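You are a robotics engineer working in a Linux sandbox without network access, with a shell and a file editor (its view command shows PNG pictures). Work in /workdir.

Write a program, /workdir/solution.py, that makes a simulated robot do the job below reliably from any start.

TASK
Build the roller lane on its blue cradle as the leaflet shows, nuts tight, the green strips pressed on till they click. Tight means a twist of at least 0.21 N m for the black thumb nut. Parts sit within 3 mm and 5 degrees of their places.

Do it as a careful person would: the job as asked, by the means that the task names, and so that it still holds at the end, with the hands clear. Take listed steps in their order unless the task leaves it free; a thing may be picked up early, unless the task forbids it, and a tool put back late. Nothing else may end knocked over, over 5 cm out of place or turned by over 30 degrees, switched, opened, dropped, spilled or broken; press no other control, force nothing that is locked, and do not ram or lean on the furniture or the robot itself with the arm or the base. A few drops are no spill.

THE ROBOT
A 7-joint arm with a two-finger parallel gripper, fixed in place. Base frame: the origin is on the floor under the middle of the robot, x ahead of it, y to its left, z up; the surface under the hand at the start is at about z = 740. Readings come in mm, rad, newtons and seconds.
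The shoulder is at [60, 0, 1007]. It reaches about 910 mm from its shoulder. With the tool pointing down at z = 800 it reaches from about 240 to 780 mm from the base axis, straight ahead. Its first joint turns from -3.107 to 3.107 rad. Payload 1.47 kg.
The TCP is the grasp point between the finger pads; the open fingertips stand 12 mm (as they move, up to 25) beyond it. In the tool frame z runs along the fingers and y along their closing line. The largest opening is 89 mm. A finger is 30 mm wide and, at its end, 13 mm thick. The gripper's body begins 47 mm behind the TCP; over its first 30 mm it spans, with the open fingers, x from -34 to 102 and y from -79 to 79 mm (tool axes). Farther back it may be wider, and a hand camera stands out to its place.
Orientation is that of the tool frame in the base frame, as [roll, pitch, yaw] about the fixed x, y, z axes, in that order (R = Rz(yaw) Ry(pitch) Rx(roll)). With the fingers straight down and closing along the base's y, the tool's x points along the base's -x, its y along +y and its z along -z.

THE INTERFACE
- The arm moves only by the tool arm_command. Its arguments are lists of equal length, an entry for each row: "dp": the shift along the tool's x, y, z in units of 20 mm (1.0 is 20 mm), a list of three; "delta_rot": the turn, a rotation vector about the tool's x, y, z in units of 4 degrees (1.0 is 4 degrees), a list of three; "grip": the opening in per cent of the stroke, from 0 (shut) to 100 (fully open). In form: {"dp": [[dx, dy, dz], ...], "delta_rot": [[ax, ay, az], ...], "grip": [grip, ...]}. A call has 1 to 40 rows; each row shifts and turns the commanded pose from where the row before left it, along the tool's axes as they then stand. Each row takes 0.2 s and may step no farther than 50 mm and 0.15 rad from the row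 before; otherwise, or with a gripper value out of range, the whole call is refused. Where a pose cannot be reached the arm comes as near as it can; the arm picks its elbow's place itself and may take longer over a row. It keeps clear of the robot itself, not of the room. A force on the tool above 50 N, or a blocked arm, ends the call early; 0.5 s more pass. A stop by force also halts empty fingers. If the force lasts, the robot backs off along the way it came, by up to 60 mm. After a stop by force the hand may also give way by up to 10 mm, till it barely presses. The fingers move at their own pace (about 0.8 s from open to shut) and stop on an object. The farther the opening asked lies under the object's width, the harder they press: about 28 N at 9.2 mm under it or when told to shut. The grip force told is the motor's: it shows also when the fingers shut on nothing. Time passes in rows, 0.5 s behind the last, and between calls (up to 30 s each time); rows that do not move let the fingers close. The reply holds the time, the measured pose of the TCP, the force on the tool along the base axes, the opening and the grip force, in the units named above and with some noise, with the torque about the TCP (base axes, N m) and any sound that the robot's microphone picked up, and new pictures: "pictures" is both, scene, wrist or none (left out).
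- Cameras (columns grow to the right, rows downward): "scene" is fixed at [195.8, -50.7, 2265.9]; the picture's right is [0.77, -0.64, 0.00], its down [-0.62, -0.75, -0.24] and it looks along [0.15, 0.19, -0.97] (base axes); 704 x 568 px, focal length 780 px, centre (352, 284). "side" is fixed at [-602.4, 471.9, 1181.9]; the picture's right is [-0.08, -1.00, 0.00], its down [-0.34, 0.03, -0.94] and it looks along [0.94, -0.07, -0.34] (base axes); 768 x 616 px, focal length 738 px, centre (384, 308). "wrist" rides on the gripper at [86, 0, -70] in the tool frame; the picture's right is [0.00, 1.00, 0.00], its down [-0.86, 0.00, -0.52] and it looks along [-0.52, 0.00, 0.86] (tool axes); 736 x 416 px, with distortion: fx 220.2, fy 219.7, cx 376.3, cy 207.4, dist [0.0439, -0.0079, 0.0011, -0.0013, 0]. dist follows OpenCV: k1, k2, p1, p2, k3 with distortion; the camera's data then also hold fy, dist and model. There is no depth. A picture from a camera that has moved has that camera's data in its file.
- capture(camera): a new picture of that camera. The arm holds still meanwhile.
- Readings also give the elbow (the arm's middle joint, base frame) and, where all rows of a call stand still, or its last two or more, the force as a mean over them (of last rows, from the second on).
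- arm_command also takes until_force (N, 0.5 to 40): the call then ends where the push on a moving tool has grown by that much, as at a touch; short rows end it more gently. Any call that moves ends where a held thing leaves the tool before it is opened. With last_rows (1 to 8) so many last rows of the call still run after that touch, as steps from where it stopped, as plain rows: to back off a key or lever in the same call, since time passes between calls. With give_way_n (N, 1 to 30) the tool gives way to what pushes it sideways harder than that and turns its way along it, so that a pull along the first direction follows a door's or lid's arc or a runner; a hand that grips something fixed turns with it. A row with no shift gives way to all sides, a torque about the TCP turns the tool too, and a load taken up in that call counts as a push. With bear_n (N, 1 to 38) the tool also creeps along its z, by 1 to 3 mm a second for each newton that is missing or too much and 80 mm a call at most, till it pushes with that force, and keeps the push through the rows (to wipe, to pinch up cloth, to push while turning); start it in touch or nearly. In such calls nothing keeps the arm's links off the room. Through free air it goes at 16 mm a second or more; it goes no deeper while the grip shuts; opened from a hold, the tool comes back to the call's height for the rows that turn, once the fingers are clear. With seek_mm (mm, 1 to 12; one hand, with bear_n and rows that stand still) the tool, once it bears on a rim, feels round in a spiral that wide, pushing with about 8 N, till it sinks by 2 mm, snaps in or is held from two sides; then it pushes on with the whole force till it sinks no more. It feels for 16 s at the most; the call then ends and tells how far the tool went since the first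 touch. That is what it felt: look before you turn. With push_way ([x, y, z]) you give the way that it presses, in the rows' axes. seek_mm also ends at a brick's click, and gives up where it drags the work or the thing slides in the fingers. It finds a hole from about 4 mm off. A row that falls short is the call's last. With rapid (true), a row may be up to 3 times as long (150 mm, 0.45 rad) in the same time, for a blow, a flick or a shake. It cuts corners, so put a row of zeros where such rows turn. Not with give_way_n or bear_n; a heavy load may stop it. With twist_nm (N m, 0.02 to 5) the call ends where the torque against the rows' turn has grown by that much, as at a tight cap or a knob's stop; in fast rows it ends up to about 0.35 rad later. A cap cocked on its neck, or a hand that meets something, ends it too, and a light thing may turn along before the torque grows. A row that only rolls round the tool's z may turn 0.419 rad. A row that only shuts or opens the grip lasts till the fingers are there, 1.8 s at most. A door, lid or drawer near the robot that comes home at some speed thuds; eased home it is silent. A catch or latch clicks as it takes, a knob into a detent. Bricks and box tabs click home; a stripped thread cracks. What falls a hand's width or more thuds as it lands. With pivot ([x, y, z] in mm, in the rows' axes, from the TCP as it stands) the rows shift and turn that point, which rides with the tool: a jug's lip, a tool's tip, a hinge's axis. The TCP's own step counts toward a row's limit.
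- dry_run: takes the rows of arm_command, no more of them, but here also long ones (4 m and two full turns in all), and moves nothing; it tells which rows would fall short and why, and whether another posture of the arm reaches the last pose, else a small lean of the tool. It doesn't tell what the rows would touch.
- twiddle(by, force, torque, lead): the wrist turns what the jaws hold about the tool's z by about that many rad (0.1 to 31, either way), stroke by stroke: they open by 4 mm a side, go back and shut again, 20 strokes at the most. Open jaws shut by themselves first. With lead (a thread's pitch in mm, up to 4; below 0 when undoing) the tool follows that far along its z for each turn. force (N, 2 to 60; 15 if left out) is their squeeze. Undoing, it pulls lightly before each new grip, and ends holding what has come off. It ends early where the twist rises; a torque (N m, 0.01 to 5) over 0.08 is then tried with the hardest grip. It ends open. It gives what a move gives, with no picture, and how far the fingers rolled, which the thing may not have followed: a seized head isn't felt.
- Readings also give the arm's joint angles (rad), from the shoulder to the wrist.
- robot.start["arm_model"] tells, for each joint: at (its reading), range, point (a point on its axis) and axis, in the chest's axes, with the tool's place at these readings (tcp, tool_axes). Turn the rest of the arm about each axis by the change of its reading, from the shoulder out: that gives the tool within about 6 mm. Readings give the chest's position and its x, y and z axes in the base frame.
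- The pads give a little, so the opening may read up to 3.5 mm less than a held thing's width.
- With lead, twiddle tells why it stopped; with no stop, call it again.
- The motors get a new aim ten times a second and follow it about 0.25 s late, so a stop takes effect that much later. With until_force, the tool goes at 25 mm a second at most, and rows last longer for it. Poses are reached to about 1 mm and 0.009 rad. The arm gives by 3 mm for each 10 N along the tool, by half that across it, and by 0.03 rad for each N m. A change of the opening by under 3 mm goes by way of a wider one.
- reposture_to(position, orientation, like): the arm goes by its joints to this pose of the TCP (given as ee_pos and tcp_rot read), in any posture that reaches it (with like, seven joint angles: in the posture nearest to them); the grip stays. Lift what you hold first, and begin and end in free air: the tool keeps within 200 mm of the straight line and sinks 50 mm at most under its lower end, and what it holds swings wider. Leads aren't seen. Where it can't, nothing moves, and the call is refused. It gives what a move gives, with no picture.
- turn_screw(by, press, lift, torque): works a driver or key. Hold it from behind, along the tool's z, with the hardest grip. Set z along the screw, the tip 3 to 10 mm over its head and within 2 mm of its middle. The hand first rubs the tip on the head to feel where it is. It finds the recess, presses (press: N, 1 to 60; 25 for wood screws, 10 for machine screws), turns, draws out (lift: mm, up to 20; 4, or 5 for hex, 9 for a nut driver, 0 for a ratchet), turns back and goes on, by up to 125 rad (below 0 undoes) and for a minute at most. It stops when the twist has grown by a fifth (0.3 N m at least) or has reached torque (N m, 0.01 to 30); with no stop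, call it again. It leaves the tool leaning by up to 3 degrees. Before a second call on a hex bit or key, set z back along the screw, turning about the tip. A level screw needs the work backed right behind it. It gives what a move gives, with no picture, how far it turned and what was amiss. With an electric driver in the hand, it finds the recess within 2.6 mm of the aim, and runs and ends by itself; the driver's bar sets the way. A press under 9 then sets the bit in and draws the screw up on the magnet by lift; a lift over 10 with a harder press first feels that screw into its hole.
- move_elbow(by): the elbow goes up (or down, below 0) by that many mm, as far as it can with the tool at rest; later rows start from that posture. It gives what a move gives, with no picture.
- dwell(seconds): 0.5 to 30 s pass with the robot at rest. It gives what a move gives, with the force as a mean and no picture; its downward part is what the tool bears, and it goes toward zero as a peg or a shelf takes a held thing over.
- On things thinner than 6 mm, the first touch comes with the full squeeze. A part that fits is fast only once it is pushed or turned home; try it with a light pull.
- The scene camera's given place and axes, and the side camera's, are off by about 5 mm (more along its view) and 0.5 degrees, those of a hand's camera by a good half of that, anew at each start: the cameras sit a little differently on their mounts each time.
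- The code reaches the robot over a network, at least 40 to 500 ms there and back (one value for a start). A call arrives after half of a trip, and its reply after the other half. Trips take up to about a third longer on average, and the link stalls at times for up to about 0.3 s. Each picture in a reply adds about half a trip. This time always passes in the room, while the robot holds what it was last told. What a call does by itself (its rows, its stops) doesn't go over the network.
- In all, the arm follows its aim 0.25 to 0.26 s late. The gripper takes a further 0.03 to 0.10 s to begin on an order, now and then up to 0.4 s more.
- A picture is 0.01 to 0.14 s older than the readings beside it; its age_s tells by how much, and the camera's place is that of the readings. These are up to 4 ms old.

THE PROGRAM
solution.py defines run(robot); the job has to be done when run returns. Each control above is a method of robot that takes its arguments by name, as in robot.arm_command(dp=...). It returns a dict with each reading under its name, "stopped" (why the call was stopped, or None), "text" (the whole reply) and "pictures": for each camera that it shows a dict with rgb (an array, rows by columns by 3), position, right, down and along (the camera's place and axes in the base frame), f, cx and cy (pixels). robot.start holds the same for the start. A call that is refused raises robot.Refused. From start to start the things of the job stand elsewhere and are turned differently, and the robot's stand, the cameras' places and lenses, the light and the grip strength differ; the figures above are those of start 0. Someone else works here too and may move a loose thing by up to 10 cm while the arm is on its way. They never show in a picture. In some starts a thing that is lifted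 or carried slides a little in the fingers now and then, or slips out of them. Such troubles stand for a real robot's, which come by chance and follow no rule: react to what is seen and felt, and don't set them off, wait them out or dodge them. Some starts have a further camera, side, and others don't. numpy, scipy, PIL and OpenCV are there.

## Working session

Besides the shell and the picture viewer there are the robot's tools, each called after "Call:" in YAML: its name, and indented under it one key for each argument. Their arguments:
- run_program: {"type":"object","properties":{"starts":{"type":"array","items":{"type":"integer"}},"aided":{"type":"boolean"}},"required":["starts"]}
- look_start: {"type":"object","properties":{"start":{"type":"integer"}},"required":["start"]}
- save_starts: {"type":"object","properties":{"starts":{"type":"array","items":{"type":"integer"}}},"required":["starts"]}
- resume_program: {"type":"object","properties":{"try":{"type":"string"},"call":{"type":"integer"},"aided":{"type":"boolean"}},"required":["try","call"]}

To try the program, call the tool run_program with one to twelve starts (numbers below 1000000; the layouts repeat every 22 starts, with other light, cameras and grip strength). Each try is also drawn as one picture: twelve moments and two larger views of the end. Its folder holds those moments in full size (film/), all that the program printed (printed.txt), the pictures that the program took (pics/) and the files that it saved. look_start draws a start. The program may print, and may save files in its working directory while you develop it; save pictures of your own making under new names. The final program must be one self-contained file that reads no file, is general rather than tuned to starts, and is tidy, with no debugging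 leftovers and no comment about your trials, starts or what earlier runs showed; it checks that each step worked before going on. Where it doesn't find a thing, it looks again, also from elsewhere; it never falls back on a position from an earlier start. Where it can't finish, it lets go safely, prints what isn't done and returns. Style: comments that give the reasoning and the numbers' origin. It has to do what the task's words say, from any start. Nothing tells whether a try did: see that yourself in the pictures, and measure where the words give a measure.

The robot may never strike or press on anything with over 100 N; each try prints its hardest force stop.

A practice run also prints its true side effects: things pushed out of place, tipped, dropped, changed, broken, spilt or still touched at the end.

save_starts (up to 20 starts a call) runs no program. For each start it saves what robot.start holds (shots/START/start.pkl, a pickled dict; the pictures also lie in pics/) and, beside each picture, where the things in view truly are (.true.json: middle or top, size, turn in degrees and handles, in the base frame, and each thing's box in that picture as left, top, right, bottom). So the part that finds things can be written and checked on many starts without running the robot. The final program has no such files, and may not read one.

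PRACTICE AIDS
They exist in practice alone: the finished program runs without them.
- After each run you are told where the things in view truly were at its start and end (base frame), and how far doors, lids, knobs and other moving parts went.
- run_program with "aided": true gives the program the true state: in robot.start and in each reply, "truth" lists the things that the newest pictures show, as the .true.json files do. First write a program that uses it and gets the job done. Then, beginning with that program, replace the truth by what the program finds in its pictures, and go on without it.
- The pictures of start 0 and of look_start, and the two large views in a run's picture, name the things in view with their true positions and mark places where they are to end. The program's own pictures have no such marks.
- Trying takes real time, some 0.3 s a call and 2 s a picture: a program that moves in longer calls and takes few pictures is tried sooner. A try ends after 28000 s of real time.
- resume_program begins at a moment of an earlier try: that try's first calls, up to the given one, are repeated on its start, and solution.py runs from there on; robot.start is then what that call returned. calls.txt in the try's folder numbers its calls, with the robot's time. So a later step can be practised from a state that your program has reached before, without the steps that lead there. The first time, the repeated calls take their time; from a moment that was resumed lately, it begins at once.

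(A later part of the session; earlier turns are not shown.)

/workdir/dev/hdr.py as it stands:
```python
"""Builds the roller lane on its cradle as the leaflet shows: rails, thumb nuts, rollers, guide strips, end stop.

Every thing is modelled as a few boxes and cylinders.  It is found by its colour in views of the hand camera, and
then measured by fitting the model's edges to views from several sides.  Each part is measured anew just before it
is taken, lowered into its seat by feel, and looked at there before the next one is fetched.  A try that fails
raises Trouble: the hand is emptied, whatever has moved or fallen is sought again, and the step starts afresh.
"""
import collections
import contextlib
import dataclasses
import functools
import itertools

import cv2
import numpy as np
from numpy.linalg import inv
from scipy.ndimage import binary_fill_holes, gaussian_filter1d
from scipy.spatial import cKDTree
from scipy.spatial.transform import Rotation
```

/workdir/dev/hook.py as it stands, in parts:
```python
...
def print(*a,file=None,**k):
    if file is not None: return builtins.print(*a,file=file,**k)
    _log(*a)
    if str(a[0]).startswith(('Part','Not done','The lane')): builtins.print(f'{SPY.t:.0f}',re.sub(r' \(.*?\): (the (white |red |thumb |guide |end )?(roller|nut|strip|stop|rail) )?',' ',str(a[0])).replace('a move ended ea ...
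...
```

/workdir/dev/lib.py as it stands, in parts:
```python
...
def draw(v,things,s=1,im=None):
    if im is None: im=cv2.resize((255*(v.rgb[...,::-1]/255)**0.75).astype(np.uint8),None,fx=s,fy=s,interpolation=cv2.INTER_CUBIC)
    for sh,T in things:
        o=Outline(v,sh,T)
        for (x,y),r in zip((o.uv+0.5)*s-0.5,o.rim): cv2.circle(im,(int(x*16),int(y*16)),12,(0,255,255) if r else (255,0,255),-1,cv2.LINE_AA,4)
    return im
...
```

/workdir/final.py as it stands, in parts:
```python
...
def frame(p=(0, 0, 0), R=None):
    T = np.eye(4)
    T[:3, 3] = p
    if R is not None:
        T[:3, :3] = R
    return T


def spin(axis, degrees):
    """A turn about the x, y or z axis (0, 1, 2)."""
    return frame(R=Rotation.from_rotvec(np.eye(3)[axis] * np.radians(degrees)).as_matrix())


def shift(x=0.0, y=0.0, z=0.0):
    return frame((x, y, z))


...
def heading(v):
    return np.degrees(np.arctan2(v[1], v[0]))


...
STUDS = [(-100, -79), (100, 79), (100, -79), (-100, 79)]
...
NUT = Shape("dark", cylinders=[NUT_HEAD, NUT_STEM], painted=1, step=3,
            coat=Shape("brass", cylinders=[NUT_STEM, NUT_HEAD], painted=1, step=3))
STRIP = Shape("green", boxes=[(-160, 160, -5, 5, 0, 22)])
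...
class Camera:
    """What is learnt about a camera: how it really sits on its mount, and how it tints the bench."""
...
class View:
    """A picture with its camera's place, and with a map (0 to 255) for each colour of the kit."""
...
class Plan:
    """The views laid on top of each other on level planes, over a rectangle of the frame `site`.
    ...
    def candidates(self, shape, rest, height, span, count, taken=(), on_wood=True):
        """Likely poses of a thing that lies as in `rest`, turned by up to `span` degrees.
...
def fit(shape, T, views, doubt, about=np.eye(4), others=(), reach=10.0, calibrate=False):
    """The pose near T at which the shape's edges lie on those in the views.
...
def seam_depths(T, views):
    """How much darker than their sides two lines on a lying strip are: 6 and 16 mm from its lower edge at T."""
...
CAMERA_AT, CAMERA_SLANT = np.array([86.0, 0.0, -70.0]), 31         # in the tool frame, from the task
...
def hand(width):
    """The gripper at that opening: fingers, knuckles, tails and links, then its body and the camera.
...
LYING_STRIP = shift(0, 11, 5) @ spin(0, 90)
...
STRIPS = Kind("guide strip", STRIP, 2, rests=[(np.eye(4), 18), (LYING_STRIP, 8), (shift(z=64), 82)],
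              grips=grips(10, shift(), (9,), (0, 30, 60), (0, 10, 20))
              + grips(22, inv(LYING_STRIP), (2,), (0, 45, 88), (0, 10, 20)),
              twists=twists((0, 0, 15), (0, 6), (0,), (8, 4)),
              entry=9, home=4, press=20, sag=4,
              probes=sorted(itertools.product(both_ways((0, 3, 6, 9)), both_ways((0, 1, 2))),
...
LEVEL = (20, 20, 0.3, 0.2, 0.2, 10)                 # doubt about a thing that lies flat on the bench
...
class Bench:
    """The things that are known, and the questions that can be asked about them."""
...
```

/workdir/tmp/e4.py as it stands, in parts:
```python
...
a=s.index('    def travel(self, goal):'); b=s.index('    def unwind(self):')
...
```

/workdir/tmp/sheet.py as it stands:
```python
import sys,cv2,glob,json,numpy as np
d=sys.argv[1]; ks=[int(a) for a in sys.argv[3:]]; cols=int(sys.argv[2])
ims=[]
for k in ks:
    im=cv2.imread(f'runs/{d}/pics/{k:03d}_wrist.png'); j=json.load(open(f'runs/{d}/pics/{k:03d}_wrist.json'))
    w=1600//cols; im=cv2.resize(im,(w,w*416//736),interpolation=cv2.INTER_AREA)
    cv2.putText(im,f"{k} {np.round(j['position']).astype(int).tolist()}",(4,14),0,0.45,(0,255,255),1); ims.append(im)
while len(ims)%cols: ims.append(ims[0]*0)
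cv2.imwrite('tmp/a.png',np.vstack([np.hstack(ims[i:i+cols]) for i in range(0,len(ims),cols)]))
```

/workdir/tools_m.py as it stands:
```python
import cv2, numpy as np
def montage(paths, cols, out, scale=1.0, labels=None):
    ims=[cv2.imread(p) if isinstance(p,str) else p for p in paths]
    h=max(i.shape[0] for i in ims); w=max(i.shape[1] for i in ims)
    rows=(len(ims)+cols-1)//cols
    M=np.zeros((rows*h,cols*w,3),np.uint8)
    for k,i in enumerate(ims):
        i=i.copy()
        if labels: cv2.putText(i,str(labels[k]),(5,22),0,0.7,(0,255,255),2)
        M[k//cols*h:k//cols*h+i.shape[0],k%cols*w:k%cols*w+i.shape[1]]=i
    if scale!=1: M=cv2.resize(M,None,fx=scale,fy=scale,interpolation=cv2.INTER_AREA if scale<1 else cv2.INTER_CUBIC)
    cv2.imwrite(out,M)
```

View /workdir/tmp/a.png

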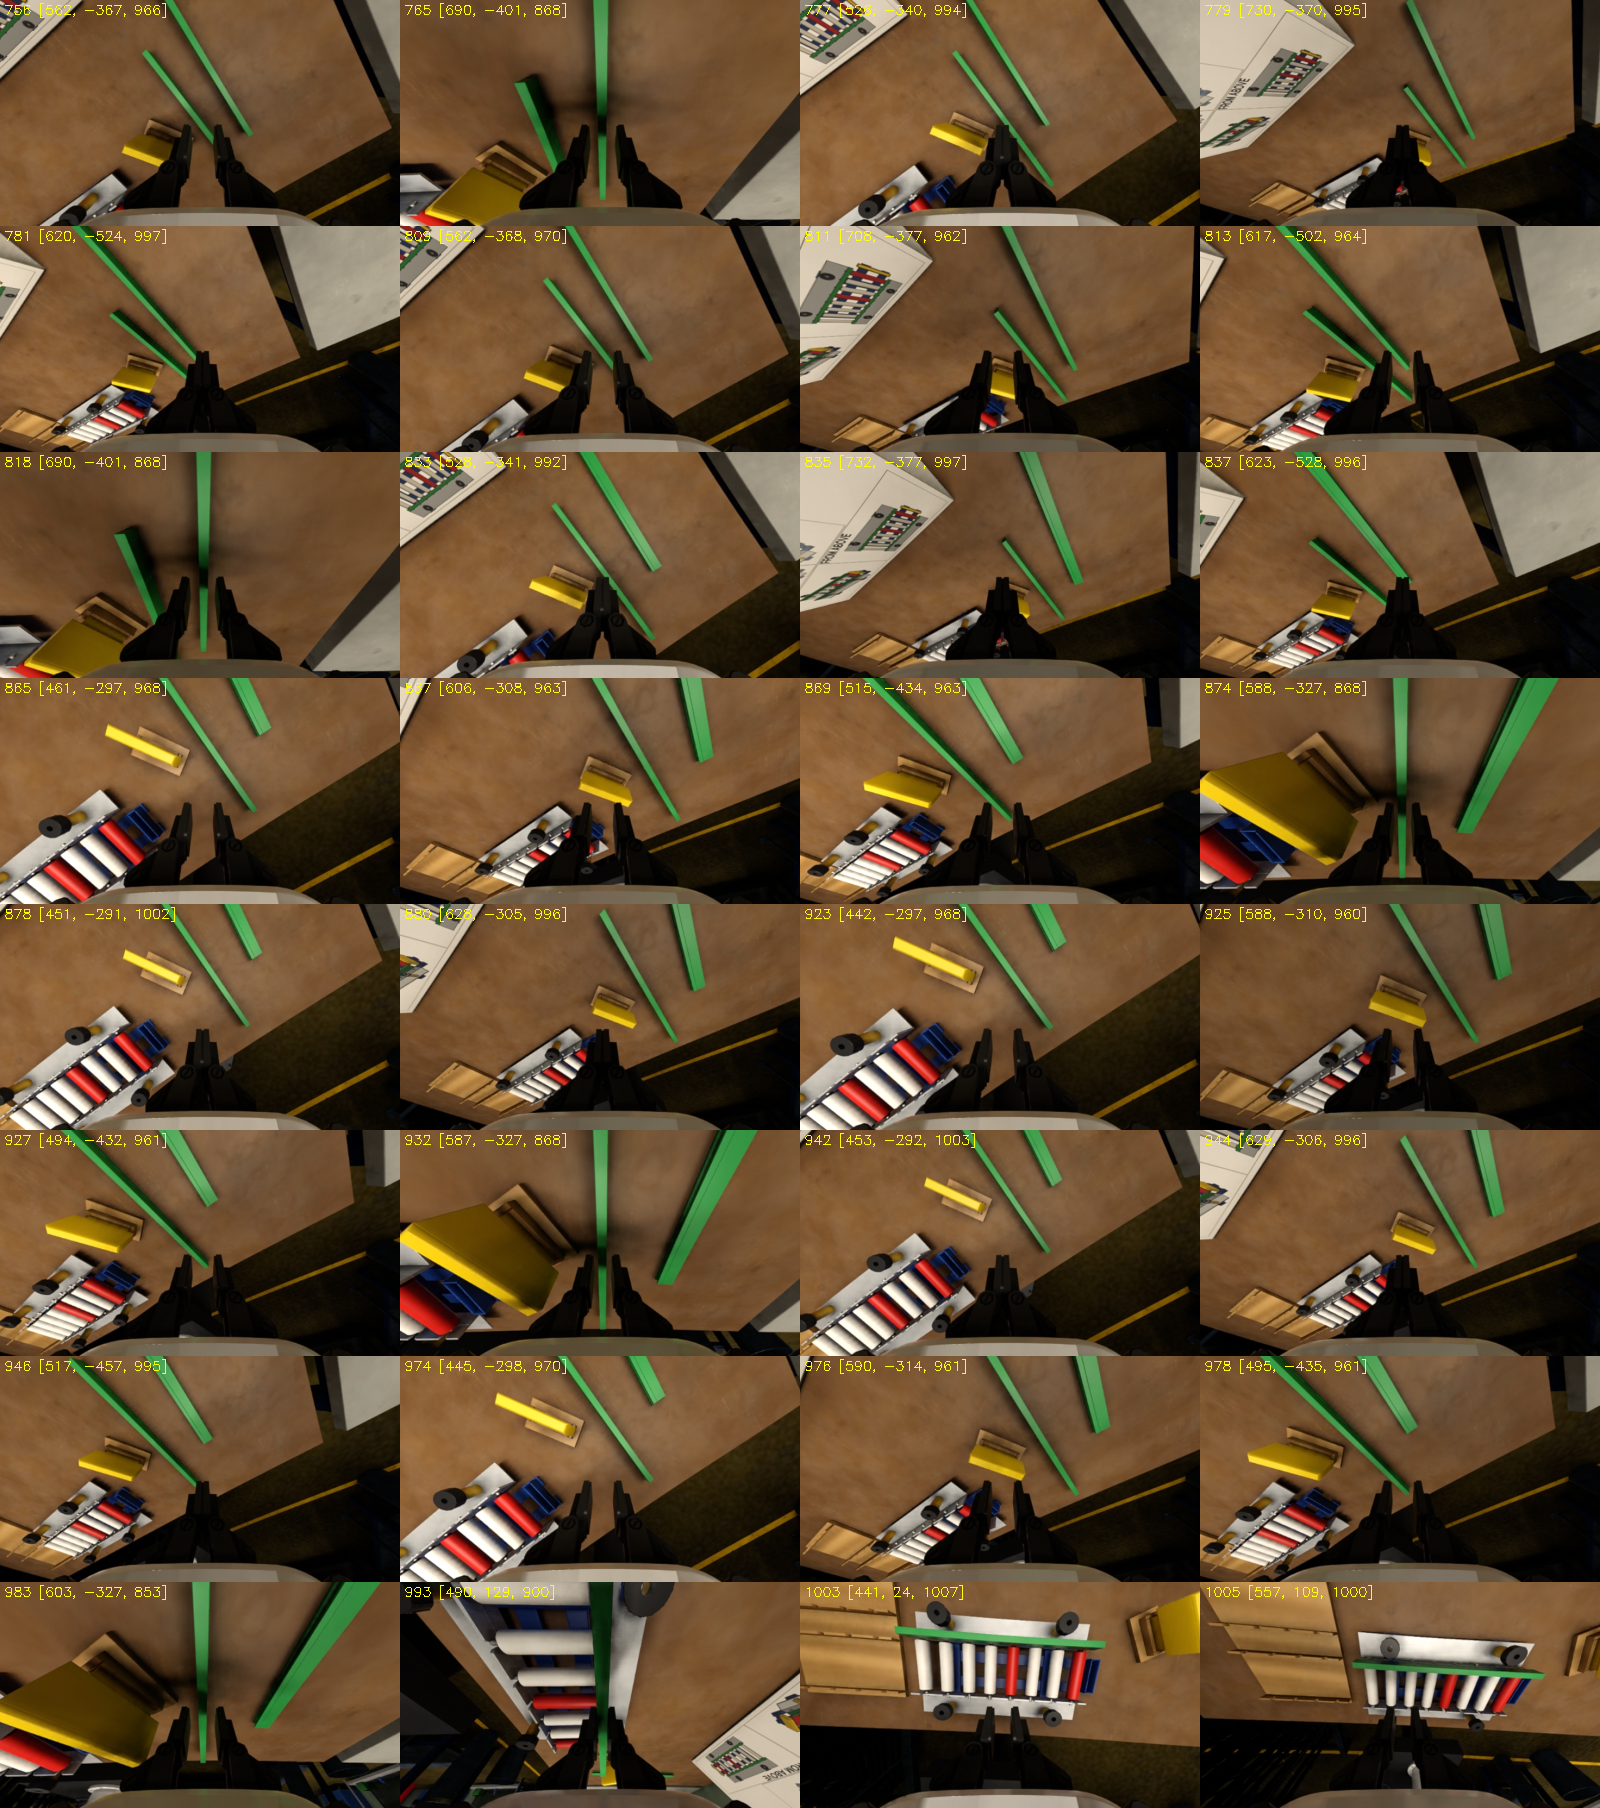

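```bash
cd /workdir; python3 tmp/sheet.py 036_start304 3 1007 1009 1011 1013 1016 1018 1020 1025 1035 1046 1048 1050 1054 1056 1058; awk '$1>=965 && $1<=1000' runs/036_start304/calls.txt | tr '\n' ';'
```

```text
965 1876.6 s capture;966 1878.3 s arm_command;967 1879.4 s arm_command;968 1881.8 s arm_command;969 1883.3 s arm_command;970 1885.2 s arm_command;971 1887.1 s arm_command;972 1892.8 s arm_command;973 1893.9 s arm_command;974 1897.0 s arm_command;975 1897.5 s capture;976 1898.9 s arm_command;977 1900.0 s arm_command;978 1901.1 s arm_command;979 1902.2 s arm_command;980 1905.6 s arm_command;981 1906.8 s arm_command;982 1908.5 s arm_command;983 1909.8 s arm_command;984 1911.0 s arm_command;985 1915.0 s arm_command;986 1915.4 s capture;987 1917.6 s arm_command;988 1918.0 s capture;989 1920.0 s arm_command;990 1920.3 s capture;991 1922.2 s reposture_to;992 1924.1 s arm_command;993 1925.8 s arm_command;994 1926.2 s capture;995 1928.3 s arm_command;996 1928.7 s capture;997 1931.0 s arm_command;998 1931.4 s capture;999 1938.5 s arm_command;1000 1938.9 s capture;
```

View /workdir/tmp/a.png

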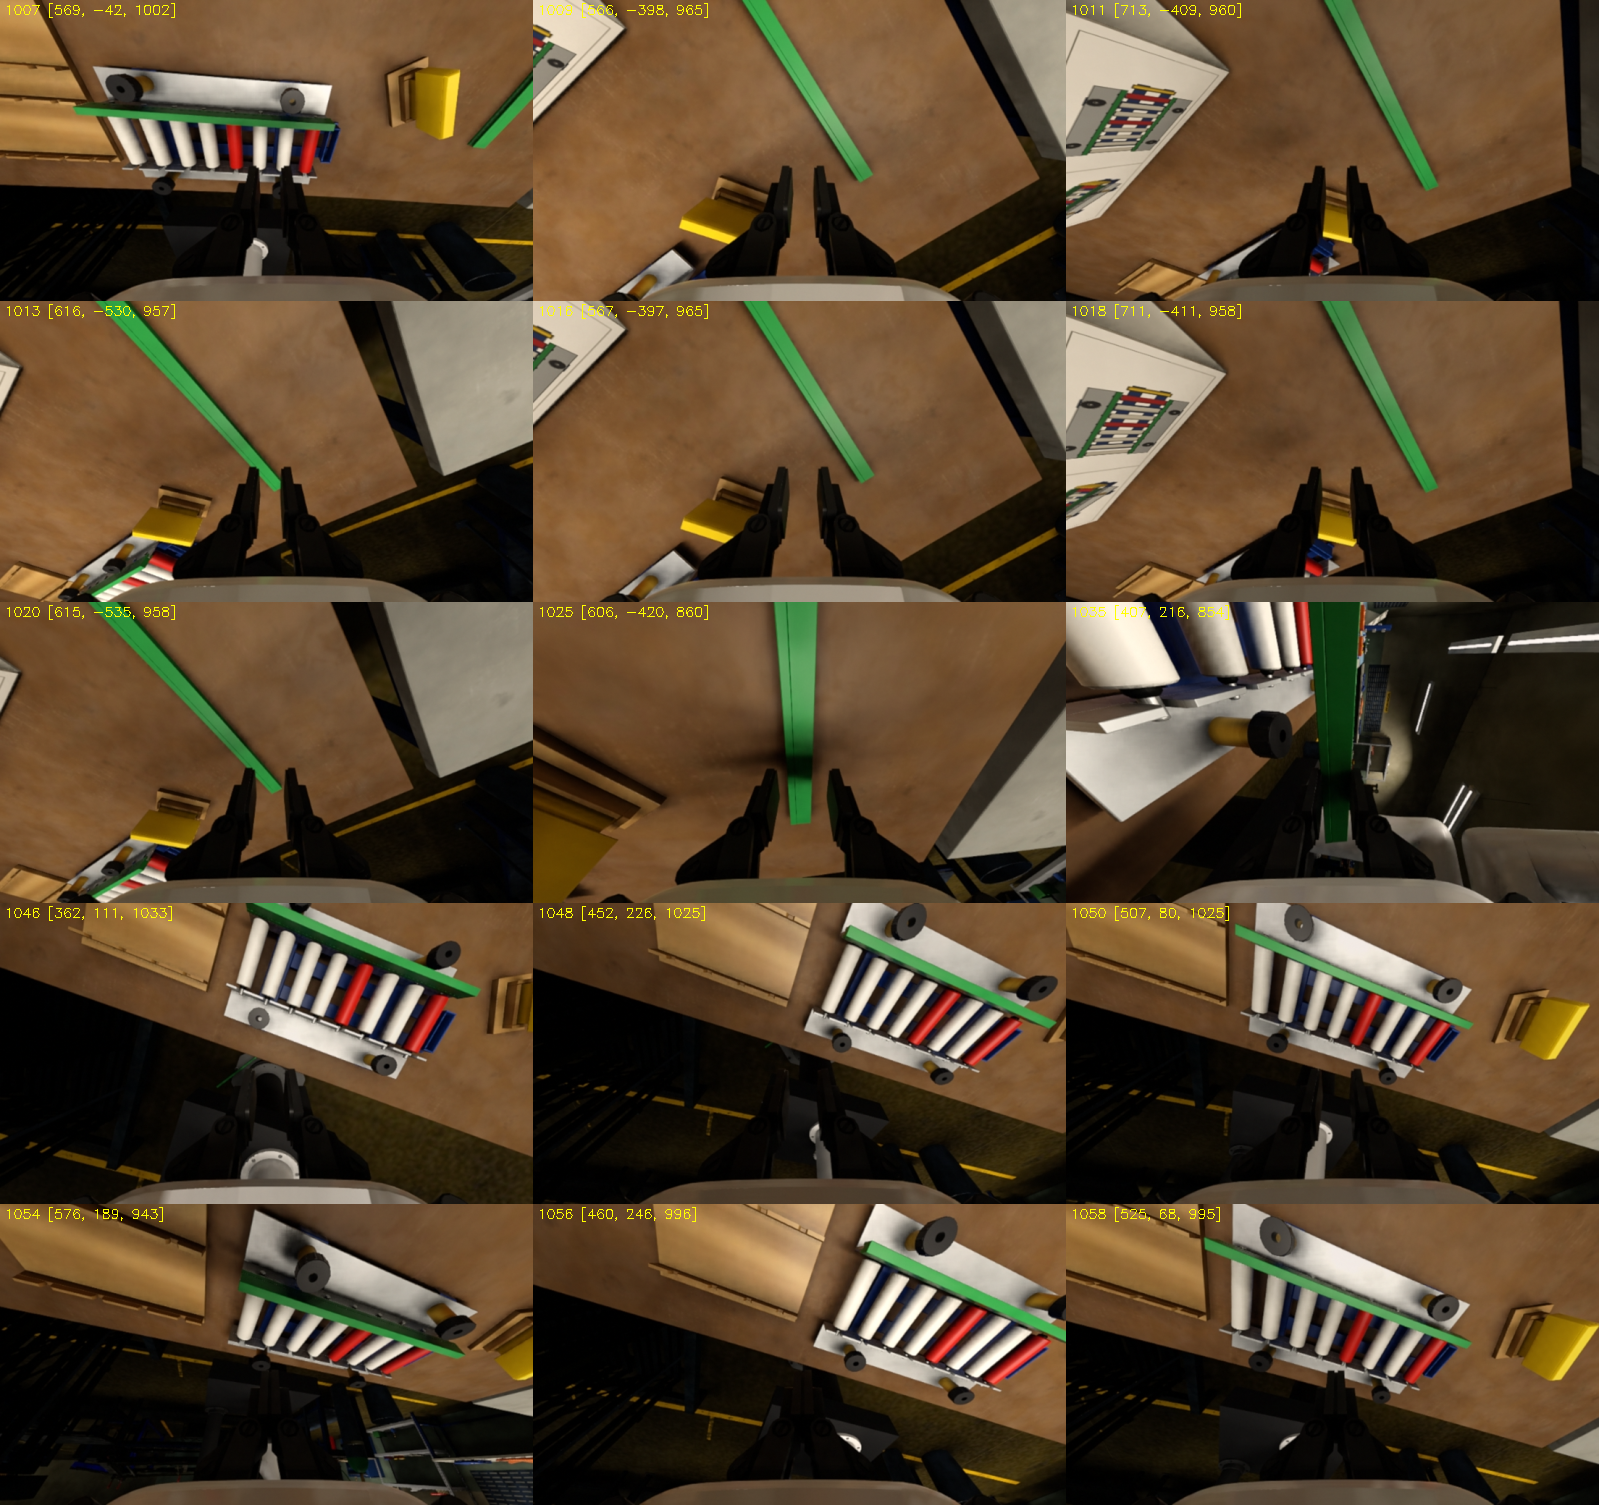

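```bash
cd /workdir; cat src/20_parts.py | sed -n 1,140p; cat src/50_kinds.py; sed -n 1,60p dev/lib.py
```

```text
# ---------------------------------------------------------------- the kit
# All sizes were measured in close pictures of the hand camera.

def mirrored(boxes):
    """The boxes together with their mirror images across y = 0."""
    return list(boxes) + [(x0, x1, -y1, -y0, z0, z1) for x0, x1, y0, y1, z0, z1 in boxes]


# The cradle's frame lies on the bench midway between the four studs, with x toward the pocket.
STUDS = [(-100, -79), (100, 79), (100, -79), (-100, 79)]
CRADLE = Shape("blue",
               boxes=[(-116, -84, -96, 96, 0, 16), (84, 116, -96, 96, 0, 16),
                      (170.7, 186.5, -33.4, 33.4, 7.5, 28.5)]
               + mirrored([(-84, 84, 14, 36, 0, 14), (116, 190, 14, 36, 0, 7.5)]),
               cylinders=[(2, (x, y, 0), 4, 16, 35) for x, y in STUDS], painted=7)

# A rail's frame lies under its flange, midway between the two holes.
SLOTS = np.arange(-140, 141, 40)
TEETH = np.r_[-160, (SLOTS[:, None] + (-3.5, 3.5)).ravel(), 160].reshape(-1, 2)
RAIL = Shape("pale",
             boxes=[(-160, 160, -31, 15, 0, 3), (-160, 160, -31, -28, 0, 18)]
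             + [(x0, x1, -31, -28, 18, 34) for x0, x1 in TEETH],
             holes=[((x, 0, 3), 4.6) for x in (-100, 100)])

ROLLER = [(0, (0, 0, 0), r, -half, half) for r, half in ((11, 43), (4.6, 47), (3, 56))]   # body, hub, axle
WHITE_ROLLER = Shape("pale", cylinders=ROLLER, painted=1, step=3)
RED_ROLLER = Shape("red", cylinders=ROLLER, painted=1, step=3)
NUT_HEAD, NUT_STEM = (2, (0, 0, 0), 15, 30, 44), (2, (0, 0, 0), 9.5, 0, 30)
NUT = Shape("dark", cylinders=[NUT_HEAD, NUT_STEM], painted=1, step=3,
            coat=Shape("brass", cylinders=[NUT_STEM, NUT_HEAD], painted=1, step=3))
STRIP = Shape("green", boxes=[(-160, 160, -5, 5, 0, 22)])
# The stop is a plate of 84 x 14 x 42 on a tongue.  Its rounded edges take 0.7 mm off its outline.
STOP = Shape("yellow", boxes=[(-41.3, 41.3, -6.3, 6.3, 24, 65.3), (-30, 30, -5, 5, 0, 24)])

# Things that are only to be kept clear of.
HOLDER = Shape(boxes=[(-45, 45, -25, 25, -9, 0), (-38, 38, -11, 11, 0, 15)])      # in the stop's frame
TRAY = Shape("tan", boxes=[(-95, 95, -135, 135, 0, 9)]
             + mirrored([(-95, 95, y - 2, y + 2, 9, 26.6) for y in (22, 122)]))
LEAFLET = Shape("pale", boxes=[(-210, 210, 0, 300, -3, 0)], step=8)
LEAFLET_LEAN = spin(0, 62)


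# ---------------------------------------------------------------- how each part is found and handled

@dataclasses.dataclass(eq=False)
class Kind:
    name: str
    shape: Shape
    count: int = 1
    rests: tuple = ()          # poses in which it lies still, each with the height of the plane to seek it on
    span: int = 180            # degrees after which its outline from above repeats
    twin: np.ndarray = None    # a motion that leaves that outline the same, though not the thing
    least: float = 0.28        # the least product of plan score and outline match that counts as found
    grips: tuple = ()          # (cost, pose of the tool in its frame, its thickness between the pads)
    twists: tuple = ()         # (cost, turn of the tool that the shutting pads take out again, play a side)
    turns: tuple = (0, 180)    # turns about the upright in which it fits its seat
    entry: float = 0.0         # height over its seat at which it first meets the lane
    home: float = 0.0          # stopped higher than this over its seat, it is caught on something
    press: float = 0.0         # N with which it is pushed home if it has entered and still sticks
    sag: float = 0.0           # how far it can slide down between the pads unseen, beyond the 9 mm allowed for any
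    probes: tuple = ()         # sideways shifts to try when it is caught

    def options(self):
        """Every grip with every twist, the cheapest first: cost, number of the grip, twist and opening."""
        return sorted(((cost + extra, i, twist, round(min(width + 2 * play, STROKE)))
                       for i, (cost, _, width) in enumerate(self.grips) for extra, twist, play in self.twists),
                      key=lambda option: option[0])


def grips(width, about, lows, xs, pitches, corner=15.0, extra=0.0):
    """Grips across y of the part's frame `about`, with the fingertips' lowest corner at the heights `lows`.

    They may be moved along the part by xs and pitched, which reaches farther but holds worse."""
    return [(extra + 0.5 * (low - lows[0]) + abs(x) / 16 + abs(pitch) / 10,
             about @ hand_down((x, 0, low + corner * abs(np.sin(np.radians(pitch)))), yaw, pitch)
             @ shift(z=-tip_depth(width)), width)
            for low, x, pitch, yaw in itertools.product(lows, both_ways(xs), both_ways(pitches), (0, 180))]


def twists(line, rolls, skews, plays):
    """Turns of the tool about the gripped line and about the upright.  The pads turn the part to suit.

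    Askew, the 30 mm wide pads need 0.26 mm more play for each degree, and the part shows them a wider face."""
    return [(abs(roll) / 5 + abs(skew) / 5 + k, frame(line) @ spin(2, skew) @ spin(0, roll) @ inv(frame(line)),
             play + 0.26 * abs(skew) + 0.0035 * skew ** 2)
            for roll, skew, (k, play) in itertools.product(both_ways(rolls), both_ways(skews), enumerate(plays))]


def both_ways(values):
    return sorted({sign * v for v in values for sign in (1, -1)}, key=abs)


def around(*radii):
    return [(0, 0)] + [(r * np.cos(t), r * np.sin(t)) for r in radii for t in np.arange(6) * np.pi / 3 + r]


def rollers(name, shape, count):
    # The fingertips go 7.7 mm past the axis, which leaves them 3 mm over the bench.  One that lies
    # close along the tray is taken by its end, or with the fingertips over the tray's floor.
    # The axle has 0.5 mm of play in its slots and the hubs 1 mm between the rails; if it misses either,
    # it stops 8 mm or more too high.  Only along the pads can it be off by more than seeking makes up for.
    return Kind(name, shape, count, rests=[(shift(z=11), 16), (shift(z=37), 37), (shift(z=56), 56)], twin=shift(z=11),
                grips=grips(22, shift(), (-7.7, -5.5), (0, 14, 28), (10, 20, 30, 45))
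                + grips(22, shift(), (-9,), (10, 24), (55,))
                + grips(22, shift(), (-7.7, -5.5, -3.5, -2), (0, 14, 28, 38, 47), (0,)),
                twists=twists((0, 0, 0), (0, 6, 12, 18), (0, 13, 26, 39, 50), (6, 3.5, 2)),
                entry=18, home=7, press=16, probes=[(x, 0) for x in both_ways((0, 2, 4, 7, 10))])


# How parts lie that have fallen over.  Taken with the tool leaning one way, and set down with it
# leaning the other way, they are upright again.
LYING_NUT = shift(-36.4, 0, 9.4) @ spin(1, 79.6)           # on the rims of its head and its stem
UPTURNED_NUT = shift(z=44) @ spin(1, 180)
LYING_STOP = shift(-45, 0, 7) @ spin(1, 90) @ spin(2, 90)
LYING_STRIP = shift(0, 11, 5) @ spin(0, 90)
ROUND = range(0, 360, 30)

RAILS = Kind("rail", RAIL, 2, rests=[(shift(z=z), z + 2) for z in (0, 16, 34, 50)], twin=shift(y=-16) @ spin(2, 180),
             grips=grips(3, shift(y=-29.5), (8,), (0, 40), (0, 10, 20)),
             twists=twists((0, -29.5, 20), (0, 4, 8), (0,), (9, 4)),
             turns=(0,), entry=19, home=8, sag=17, probes=around(1.2))
# A nut slides down its stud to 7.4 mm over the rail, where the thread takes it.
NUTS = Kind("thumb nut", NUT, 4, span=360,
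            rests=[(np.eye(4), 37), (shift(z=26.4), 63), (LYING_NUT, 15), (lifted(LYING_NUT, 16), 31),
                   (UPTURNED_NUT, 43), (lifted(UPTURNED_NUT, 12), 55)],
            grips=grips(30, shift(), (32.5,), (0,), (0, 10, 20, 30, 40), 0)
            + grips(30, inv(LYING_NUT), (5, 9, 11.5, 14), (0, 6, 12), (0, 10, 20), extra=3)
            + grips(19, inv(LYING_NUT) @ shift(-31), (5, 8, 10.5), (0, 5, 10), (0, 10, 20), extra=4)
            + grips(44, shift(z=22) @ spin(1, -90) @ spin(2, 90), (-5, -1, 3), (0, 5, 10), (0,), extra=5)
            + grips(19, inv(UPTURNED_NUT), (16,), (4,), (45,), extra=3),
            twists=[(k, spin(2, turn), play) for turn in ROUND for k, play in enumerate((8, 3, 1.5))],
            turns=ROUND, entry=17, home=12, probes=around(1.2))
WHITES, REDS = rollers("white roller", WHITE_ROLLER, 6), rollers("red roller", RED_ROLLER, 2)
# A strip's groove takes the rail from 1 mm off, and it clicks only within 3 mm of its place along it.
STRIPS = Kind("guide strip", STRIP, 2, rests=[(np.eye(4), 18), (LYING_STRIP, 8), (shift(z=64), 82)],
              grips=grips(10, shift(), (9,), (0, 30, 60), (0, 10, 20))
              + grips(22, inv(LYING_STRIP), (2,), (0, 45, 88), (0, 10, 20)),
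              twists=twists((0, 0, 15), (0, 6), (0,), (8, 4)),
              entry=9, home=4, press=20, sag=4,
              probes=sorted(itertools.product(both_ways((0, 3, 6, 9)), both_ways((0, 1, 2))),
                            key=lambda p: abs(p[0]) / 2.5 + abs(p[1]))[:17])
STOPS = Kind("end stop", STOP, 1, rests=[(shift(z=9), 60), (LYING_STOP, 10)], span=360, least=0.15,
             grips=grips(14, shift(), (48,), (0, 20), (0, 15, 30), 0)
             + grips(84, inv(LYING_STOP), (1.5,), (0,), (0, 40, 50), extra=3),
             twists=twists((0, 0, 56), (0,), (0,), (8, 4)), entry=21, home=12, probes=around(1.2))
CRADLES, HOLDERS = Kind("cradle", CRADLE), Kind("holder", HOLDER)
TRAYS = Kind("tray", TRAY, rests=[(np.eye(4), 9)], least=0.12)
LEAFLETS = Kind("leaflet", LEAFLET, rests=[(LEAFLET_LEAN, 0)], least=0.18,
                twin=inv(LEAFLET_LEAN) @ shift(y=143) @ spin(2, 180) @ LEAFLET_LEAN)
# Big pale things come first, so that their corners are not taken for rollers.
SOUGHT = [RAILS, LEAFLETS, STRIPS, STOPS, REDS, WHITES, NUTS, TRAYS]

ROLLER_ROW = [WHITES] * 4 + [REDS, WHITES, WHITES, REDS]           # on the leaflet, from the open end to the stop
# The leaflet's steps 2 to 7, with each part's seat in the cradle's frame.  The nuts go crosswise.
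# The strips follow the rails, which end up 0.6 mm outward on their studs.
STEPS = ([(RAILS, spin(2, side) @ shift(0, 79, 16)) for side in (0, 180)]
         + [(NUTS, shift(x, y, 19)) for x, y in STUDS]
         + [(kind, shift(x, 0, 37) @ spin(2, 90)) for x, kind in zip(SLOTS, ROLLER_ROW)]
         + [(STRIPS, shift(0, y, 44)) for y in (50.1, -50.1)]
         + [(STOPS, shift(178.6, 0, 7.5) @ spin(2, 90))])
LANE = Shape(boxes=[(-162, 162, -98, 98, 0, 66), (162, 192, -44, 44, 0, 74)])       # the room that it takes up
import pickle,glob,sys,time
sys.path.insert(0,'/workdir')
for f in ['dev/hdr.py']+sorted(glob.glob('src/*.py')): exec(compile(open(f).read(),f,'exec'))
from tools_m import montage
cv2.setNumThreads(1)
np.set_printoptions(suppress=True,precision=2,linewidth=200)
def mkviews(V,cam):
    return [View(v['pic'],cam,(hand(round(v['w'])),frame(v['p'],v['R']))) for v in V]
COL=dict(wood=(30,60,110),tan=(90,170,220),brass=(0,140,255),pale=(255,255,255),dark=(200,0,200),blue=(255,80,0),green=(0,255,0),red=(0,0,255),yellow=(0,255,255))
def classes(m):
    im=np.zeros(m['wood'].shape+(3,))
    for k,c in COL.items():
        a=(m[k]/(255 if m[k].dtype==np.uint8 else 1))[...,None]*(0.5 if k=='dark' else 1); im=im*(1-a)+a*np.array(c)
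    return im.astype(np.uint8)
def draw(v,things,s=1,im=None):
    if im is None: im=cv2.resize((255*(v.rgb[...,::-1]/255)**0.75).astype(np.uint8),None,fx=s,fy=s,interpolation=cv2.INTER_CUBIC)
    for sh,T in things:
        o=Outline(v,sh,T)
        for (x,y),r in zip((o.uv+0.5)*s-0.5,o.rim): cv2.circle(im,(int(x*16),int(y*16)),12,(0,255,255) if r else (255,0,255),-1,cv2.LINE_AA,4)
    return im
OFFS={'cradle':shift(x=37,z=17.5),'rail':shift(y=-8,z=17),'guide strip':shift(z=11),'end stop':spin(2,90)@shift(z=33),'thumb nut':shift(z=22)}
KINDS={k.name:k for k in SOUGHT+[CRADLES,HOLDERS]}
class Run:
    """a finished try: views by capture number (1-based), states by call"""
    def __init__(s,name):
        s.d='runs/'+name; s.meta=pickle.load(open(s.d+'/meta.pkl','rb')); s.cam=Camera()
        s.files=sorted(glob.glob(s.d+'/pics/*_wrist.png'),key=lambda f:int(f.split('/')[-1].split('_')[0]))[-len(s.meta):]
        try: c=pickle.load(open(s.d+'/cal.pkl','rb')); s.cam.mount,s.cam.votes=c['mount'],c['votes']
        except Exception: pass
    def view(s,k):
        m=s.meta[k-1]; v=View(dict(m['pic'],rgb=cv2.imread(s.files[k-1])[...,::-1].copy()),s.cam,(hand(round(m['w'])),frame(m['p'],m['R']))); v.truth=m['truth']; v.tool=frame(m['p'],m['R']); return v
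    def builder(s,call):
        d=pickle.load(open(f'{s.d}/state_{call}.pkl','rb'))
        class R: pass
        r=R(); r.start=pickle.load(open('shots/0/start.pkl','rb')); r.start['arm_model']=d['model']; w=Builder(r); b=w.bench
        b.things=[Thing(KINDS[n],*q) for n,*q in d['things']]; w.parts=[None if i is None else b.things[i] for i in d['parts']]
        b.site,b.inland=d['site'],d['inland']; b.plan=Plan([],b.site,*SITE,cell=5.0); w.cradle=b.things[0]; w.camera=s.cam; return w
def true_pose(v,kind,near):
    c=[t for t in v.truth if kind.name.split()[-1] in t['name']]
    if not c: return None
    t=min(c,key=lambda t:np.linalg.norm(t['centre']-near[:3,3])); off=OFFS.get(kind.name,np.eye(4))
    return min((frame(t['centre'])@spin(2,t['yaw']+a)@inv(off) for a in (0,180)),key=lambda T:angle_between(T,near))
def crop(v,things,p,s=4,half=70):
    im=draw(v,things,s); u=v.project(np.array([p]))[0]*s; im=cv2.copyMakeBorder(im,*[half*s]*4,cv2.BORDER_CONSTANT); x,y=int(np.clip(u[0],0,736*s)),int(np.clip(u[1],0,416*s))
    return im[y:y+2*half*s,x:x+2*half*s]
```

```bash
cd /workdir; export OMP_NUM_THREADS=1 OPENBLAS_NUM_THREADS=1; cat > tmp/s1.py <<'E'
exec(open('dev/lib.py').read())
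import json
def pic(k,d='036_start304'):
    j=json.load(open(f'runs/{d}/pics/{k:03d}_wrist.json')); j['rgb']=cv2.imread(f'runs/{d}/pics/{k:03d}_wrist.png')[...,::-1].copy(); return j
def tool(j):
    C=np.array([j['right'],j['down'],j['along']]).T; Ct=np.array([[0,1,0],[-0.857,0,-0.515],[-0.515,0,0.857]]).T
    R=Rotation.from_matrix(C@Ct.T).as_matrix(); return frame(np.array(j['position'])-R@CAMERA_AT,R)
cam=Camera(); site=frame((439,-8,740))@spin(2,-90)@shift(x=-37)
V={k:View(pic(k),cam,(hand(22),tool(pic(k)))) for k in (1016,1018,1020,1025,1035,1046)}
guess=frame((640,-420,740))@spin(2,-3)@LYING_STRIP
b=Bench(); b.site=site
T=guess
for k,r in ((0,40),(0,20),(0,8)):
    pass
plan=Plan([V[1016],V[1018],V[1020]],frame((620,-420,740)),(-250,250),(-250,250))
c=plan.candidates(STRIP,LYING_STRIP,8,180,1); T=c[0][1]; T=fit(STRIP,T,[V[1016],V[1018],V[1020]],LEVEL); print('strip',T[:3,3],heading(T[:3,0]))
H=tool(pic(1025)); print('hover tool in strip',(inv(T)@H).round(2))
G=tool(pic(1035)); print('tool in cradle',(inv(site)@G).round(2))
print('seam',seam_depths(T if T[2,1]>0 else T@spin(2,180),[V[1016],V[1018],V[1020]]))
best=[]
for c,g,w in STRIPS.grips:
    if w!=22: continue
    P=inv(site)@G@inv(g)
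    if P[2,2]>0.95 and abs(P[2,0])<0.03 and min(abs(P[1,3]-30),abs(P[1,3]+30))<5: print(c,g[:3,3],g[:3,2],P[:3,3],P[:3,2]); best.append(g)
ims=[draw(V[1035],[(STRIP,G@inv(g))]+[(NUT,site@shift(x,y,19)) for x,y in STUDS]+[(STRIP,site@shift(0,50,44))],2) for g in best[:1]]
cv2.imwrite('tmp/a.png',ims[0])
E
python3 tmp/s1.py
```

```text
strip [ 585.42 -434.96  744.81] 176.0884738974726
hover tool in strip [[-1.   -0.    0.01 67.28]
 [-0.01  0.09 -1.   45.57]
 [-0.   -1.   -0.09 10.18]
 [ 0.    0.    0.    1.  ]]
tool in cradle [[   0.      0.17    0.99 -118.21]
 [   1.     -0.     -0.   -118.43]
 [   0.      0.99   -0.17  102.23]
 [   0.      0.      0.      1.  ]]
seam [np.float64(0.00012263756311305796), np.float64(0.11968207409314385)]
5.5 [-88.    22.19  11.  ] [-0. -1. -0.] [-98.03 -30.45  87.75] [ 0.17 -0.    0.99]
6.5 [-92.37  24.41  11.  ] [ 0.17 -0.98 -0.  ] [-80.4  -31.75  84.7 ] [ 0.17 -0.    0.99]
```

View /workdir/tmp/a.png

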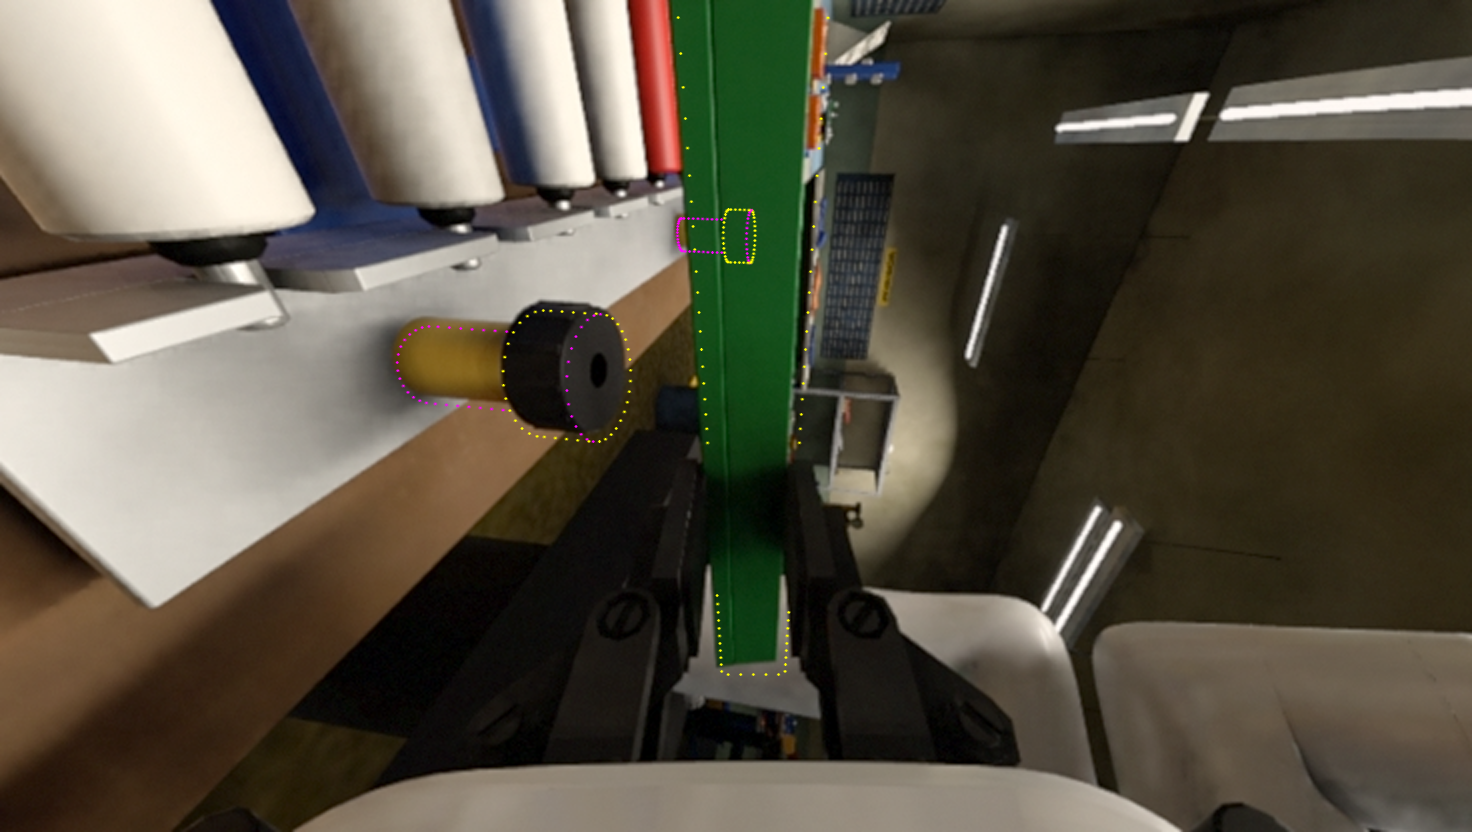

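```bash
cd /workdir; for f in runs/0[23]*/log.txt; do grep -H -A6 -E 'PUT DOWN \[ *-?(9[0-9]|10[0-9])\.[0-9]* +-?[23][0-9]\.[0-9]* +6[34]' $f | grep -v slide | cut -c6-170 | sed 's/log.txt//' ; done | head -90; cat dev/chaos.py
```

```text
021_start2/:1942 #44 p16 PUT DOWN [-91.6 -30.2  64.7] y89.9 p-0.1 r10.0
021_start2/-1954 #48 p16   feel False [-93.  -30.6  85.2] y90.1 p-0.2 r10.3 F [-0.8, 0.2, -0.6] M [-0.05, 0.03, 0.03]
021_start2/-1962 #54 p17   feel True [-92.9 -30.6  65.4] y90.0 p0.6 r10.2 F [-0.9, -0.1, 1.0] M [0.08, -0.09, 0.03]
021_start2/-1965 #56 p17 PICK guide strip [-91.6 -30.2  64.7] y89.9 p-0.1 r0.0
021_start2/-1978 #65 p20   measure 3 guide strip [-91.2 -27.7  64.1] y89.3 p0.0 r-0.0 m0.52 moved 2.6  err[ 0.9 -1.7  0. ] yaw -0.7 tilt 1 
021_start2/-1982 #68 p21   follow 1 guide strip [-91.6 -24.6  64.1] y89.9 p0.0 r-0.0 m0.73 moved 3.1  err[ 4.  -1.4  0. ] yaw -0.1 tilt 1 
021_start2/-1982 #68 p21   measure 4 guide strip [-92.4 -27.6  66. ] y89.9 p0.6 r1.8 m0.61 moved 2.2  err[ 0.9 -0.9  1.9] yaw -0.2 tilt 1 
033_start289/:1675 #955 p200 PUT DOWN [101.  -39.2  64.2] y-92.4 p0.0 r10.3
033_start289/-1683 #959 p200   feel False [102.1 -38.9  88.1] y-92.6 p0.1 r10.2 F [0.3, 0.2, -1.4] M [-0.01, 0.02, -0.01]
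033_start289/-1688 #963 p201   feel True [100.8 -38.1  65.2] y-92.6 p-0.9 r10.1 F [-0.8, -1.0, 0.7] M [0.21, -0.18, 0.0]
033_start289/-1691 #965 p201 PICK guide strip [101.  -39.2  64.2] y-92.4 p0.0 r0.3
033_start289/-1703 #974 p204   measure 3 guide strip [100.5 -35.8  64.3] y-92.5 p-0.1 r0.1 m0.79 moved 3.4 
033_start289/-1703 #974 p204   follow 3 tray [-291.8   65.9    2.9] y-0.1 p-2.7 r0.0 m0.60 moved 1.1 
033_start289/-1706 #977 p205   follow 1 guide strip [100.7 -33.3  64.3] y-92.4 p-0.1 r0.1 m0.79 moved 2.5 


# ---- practice only: lets go of parts at random moments of a carry, to exercise the recovery
CHANCE={'rail':0.3,'thumb nut':0.3,'white roller':0.25,'red roller':0.25,'guide strip':0.35,'end stop':0.5}
CH=dict(left=None,rng=None,n=0,per=collections.Counter())
_carry=Worker.carry
def carry(self,goal,height):
    if CH['rng'] is None: CH['rng']=np.random.default_rng(int(abs(SPY.start['pictures']['wrist']['rgb'].astype(int).sum())))
    r=CH['rng']; u,k=r.random(),int(r.integers(0,20))
    CH['left']=k if u<CHANCE[self.held.kind.name] and CH['n']<6 and CH['per'][self.parts.index(None)]<1 else None
    try: return _carry(self,goal,height)
    finally: CH['left']=None
Worker.carry=carry
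def _cmd(s,**kw):
    f=Spy.__getattr__(s,'arm_command'); k=CH['left']
    if k is None: return f(**kw)
    n=len(kw['dp'])
    if k>=n: CH['left']-=n; return f(**kw)
    CH['left']=None; CH['n']+=1; CH['per'][B.parts.index(None)]+=1
    m=min(k+3,n); g=100*min((B.width+10)/STROKE,1)
    dp,dr=kw['dp'][:m]+[[0,0,0]]*3,kw['delta_rot'][:m]+[[0,0,0]]*3
    f(dp=dp,delta_rot=dr,grip=[0]*k+[g]*(m+3-k))
    r=dict(f(dp=[[0,0,0]],delta_rot=[[0,0,0]],grip=[0])); r['stopped']='chaos '+B.held.kind.name
    builtins.print(f'{SPY.t:.0f} DROP',B.parts.index(None)+1,flush=True); CH['mute']=True
    say('######## CHAOS',B.held.kind.name,rel(pose_of(r)@inv(B.grip)))
    return r
Spy.arm_command=_cmd
_print=print
def print(*a,file=None,**k):
    if file is None and str(a[0]).startswith('Part') and CH.pop('mute',False): _log(*a)
    else: _print(*a,file=file,**k)
```

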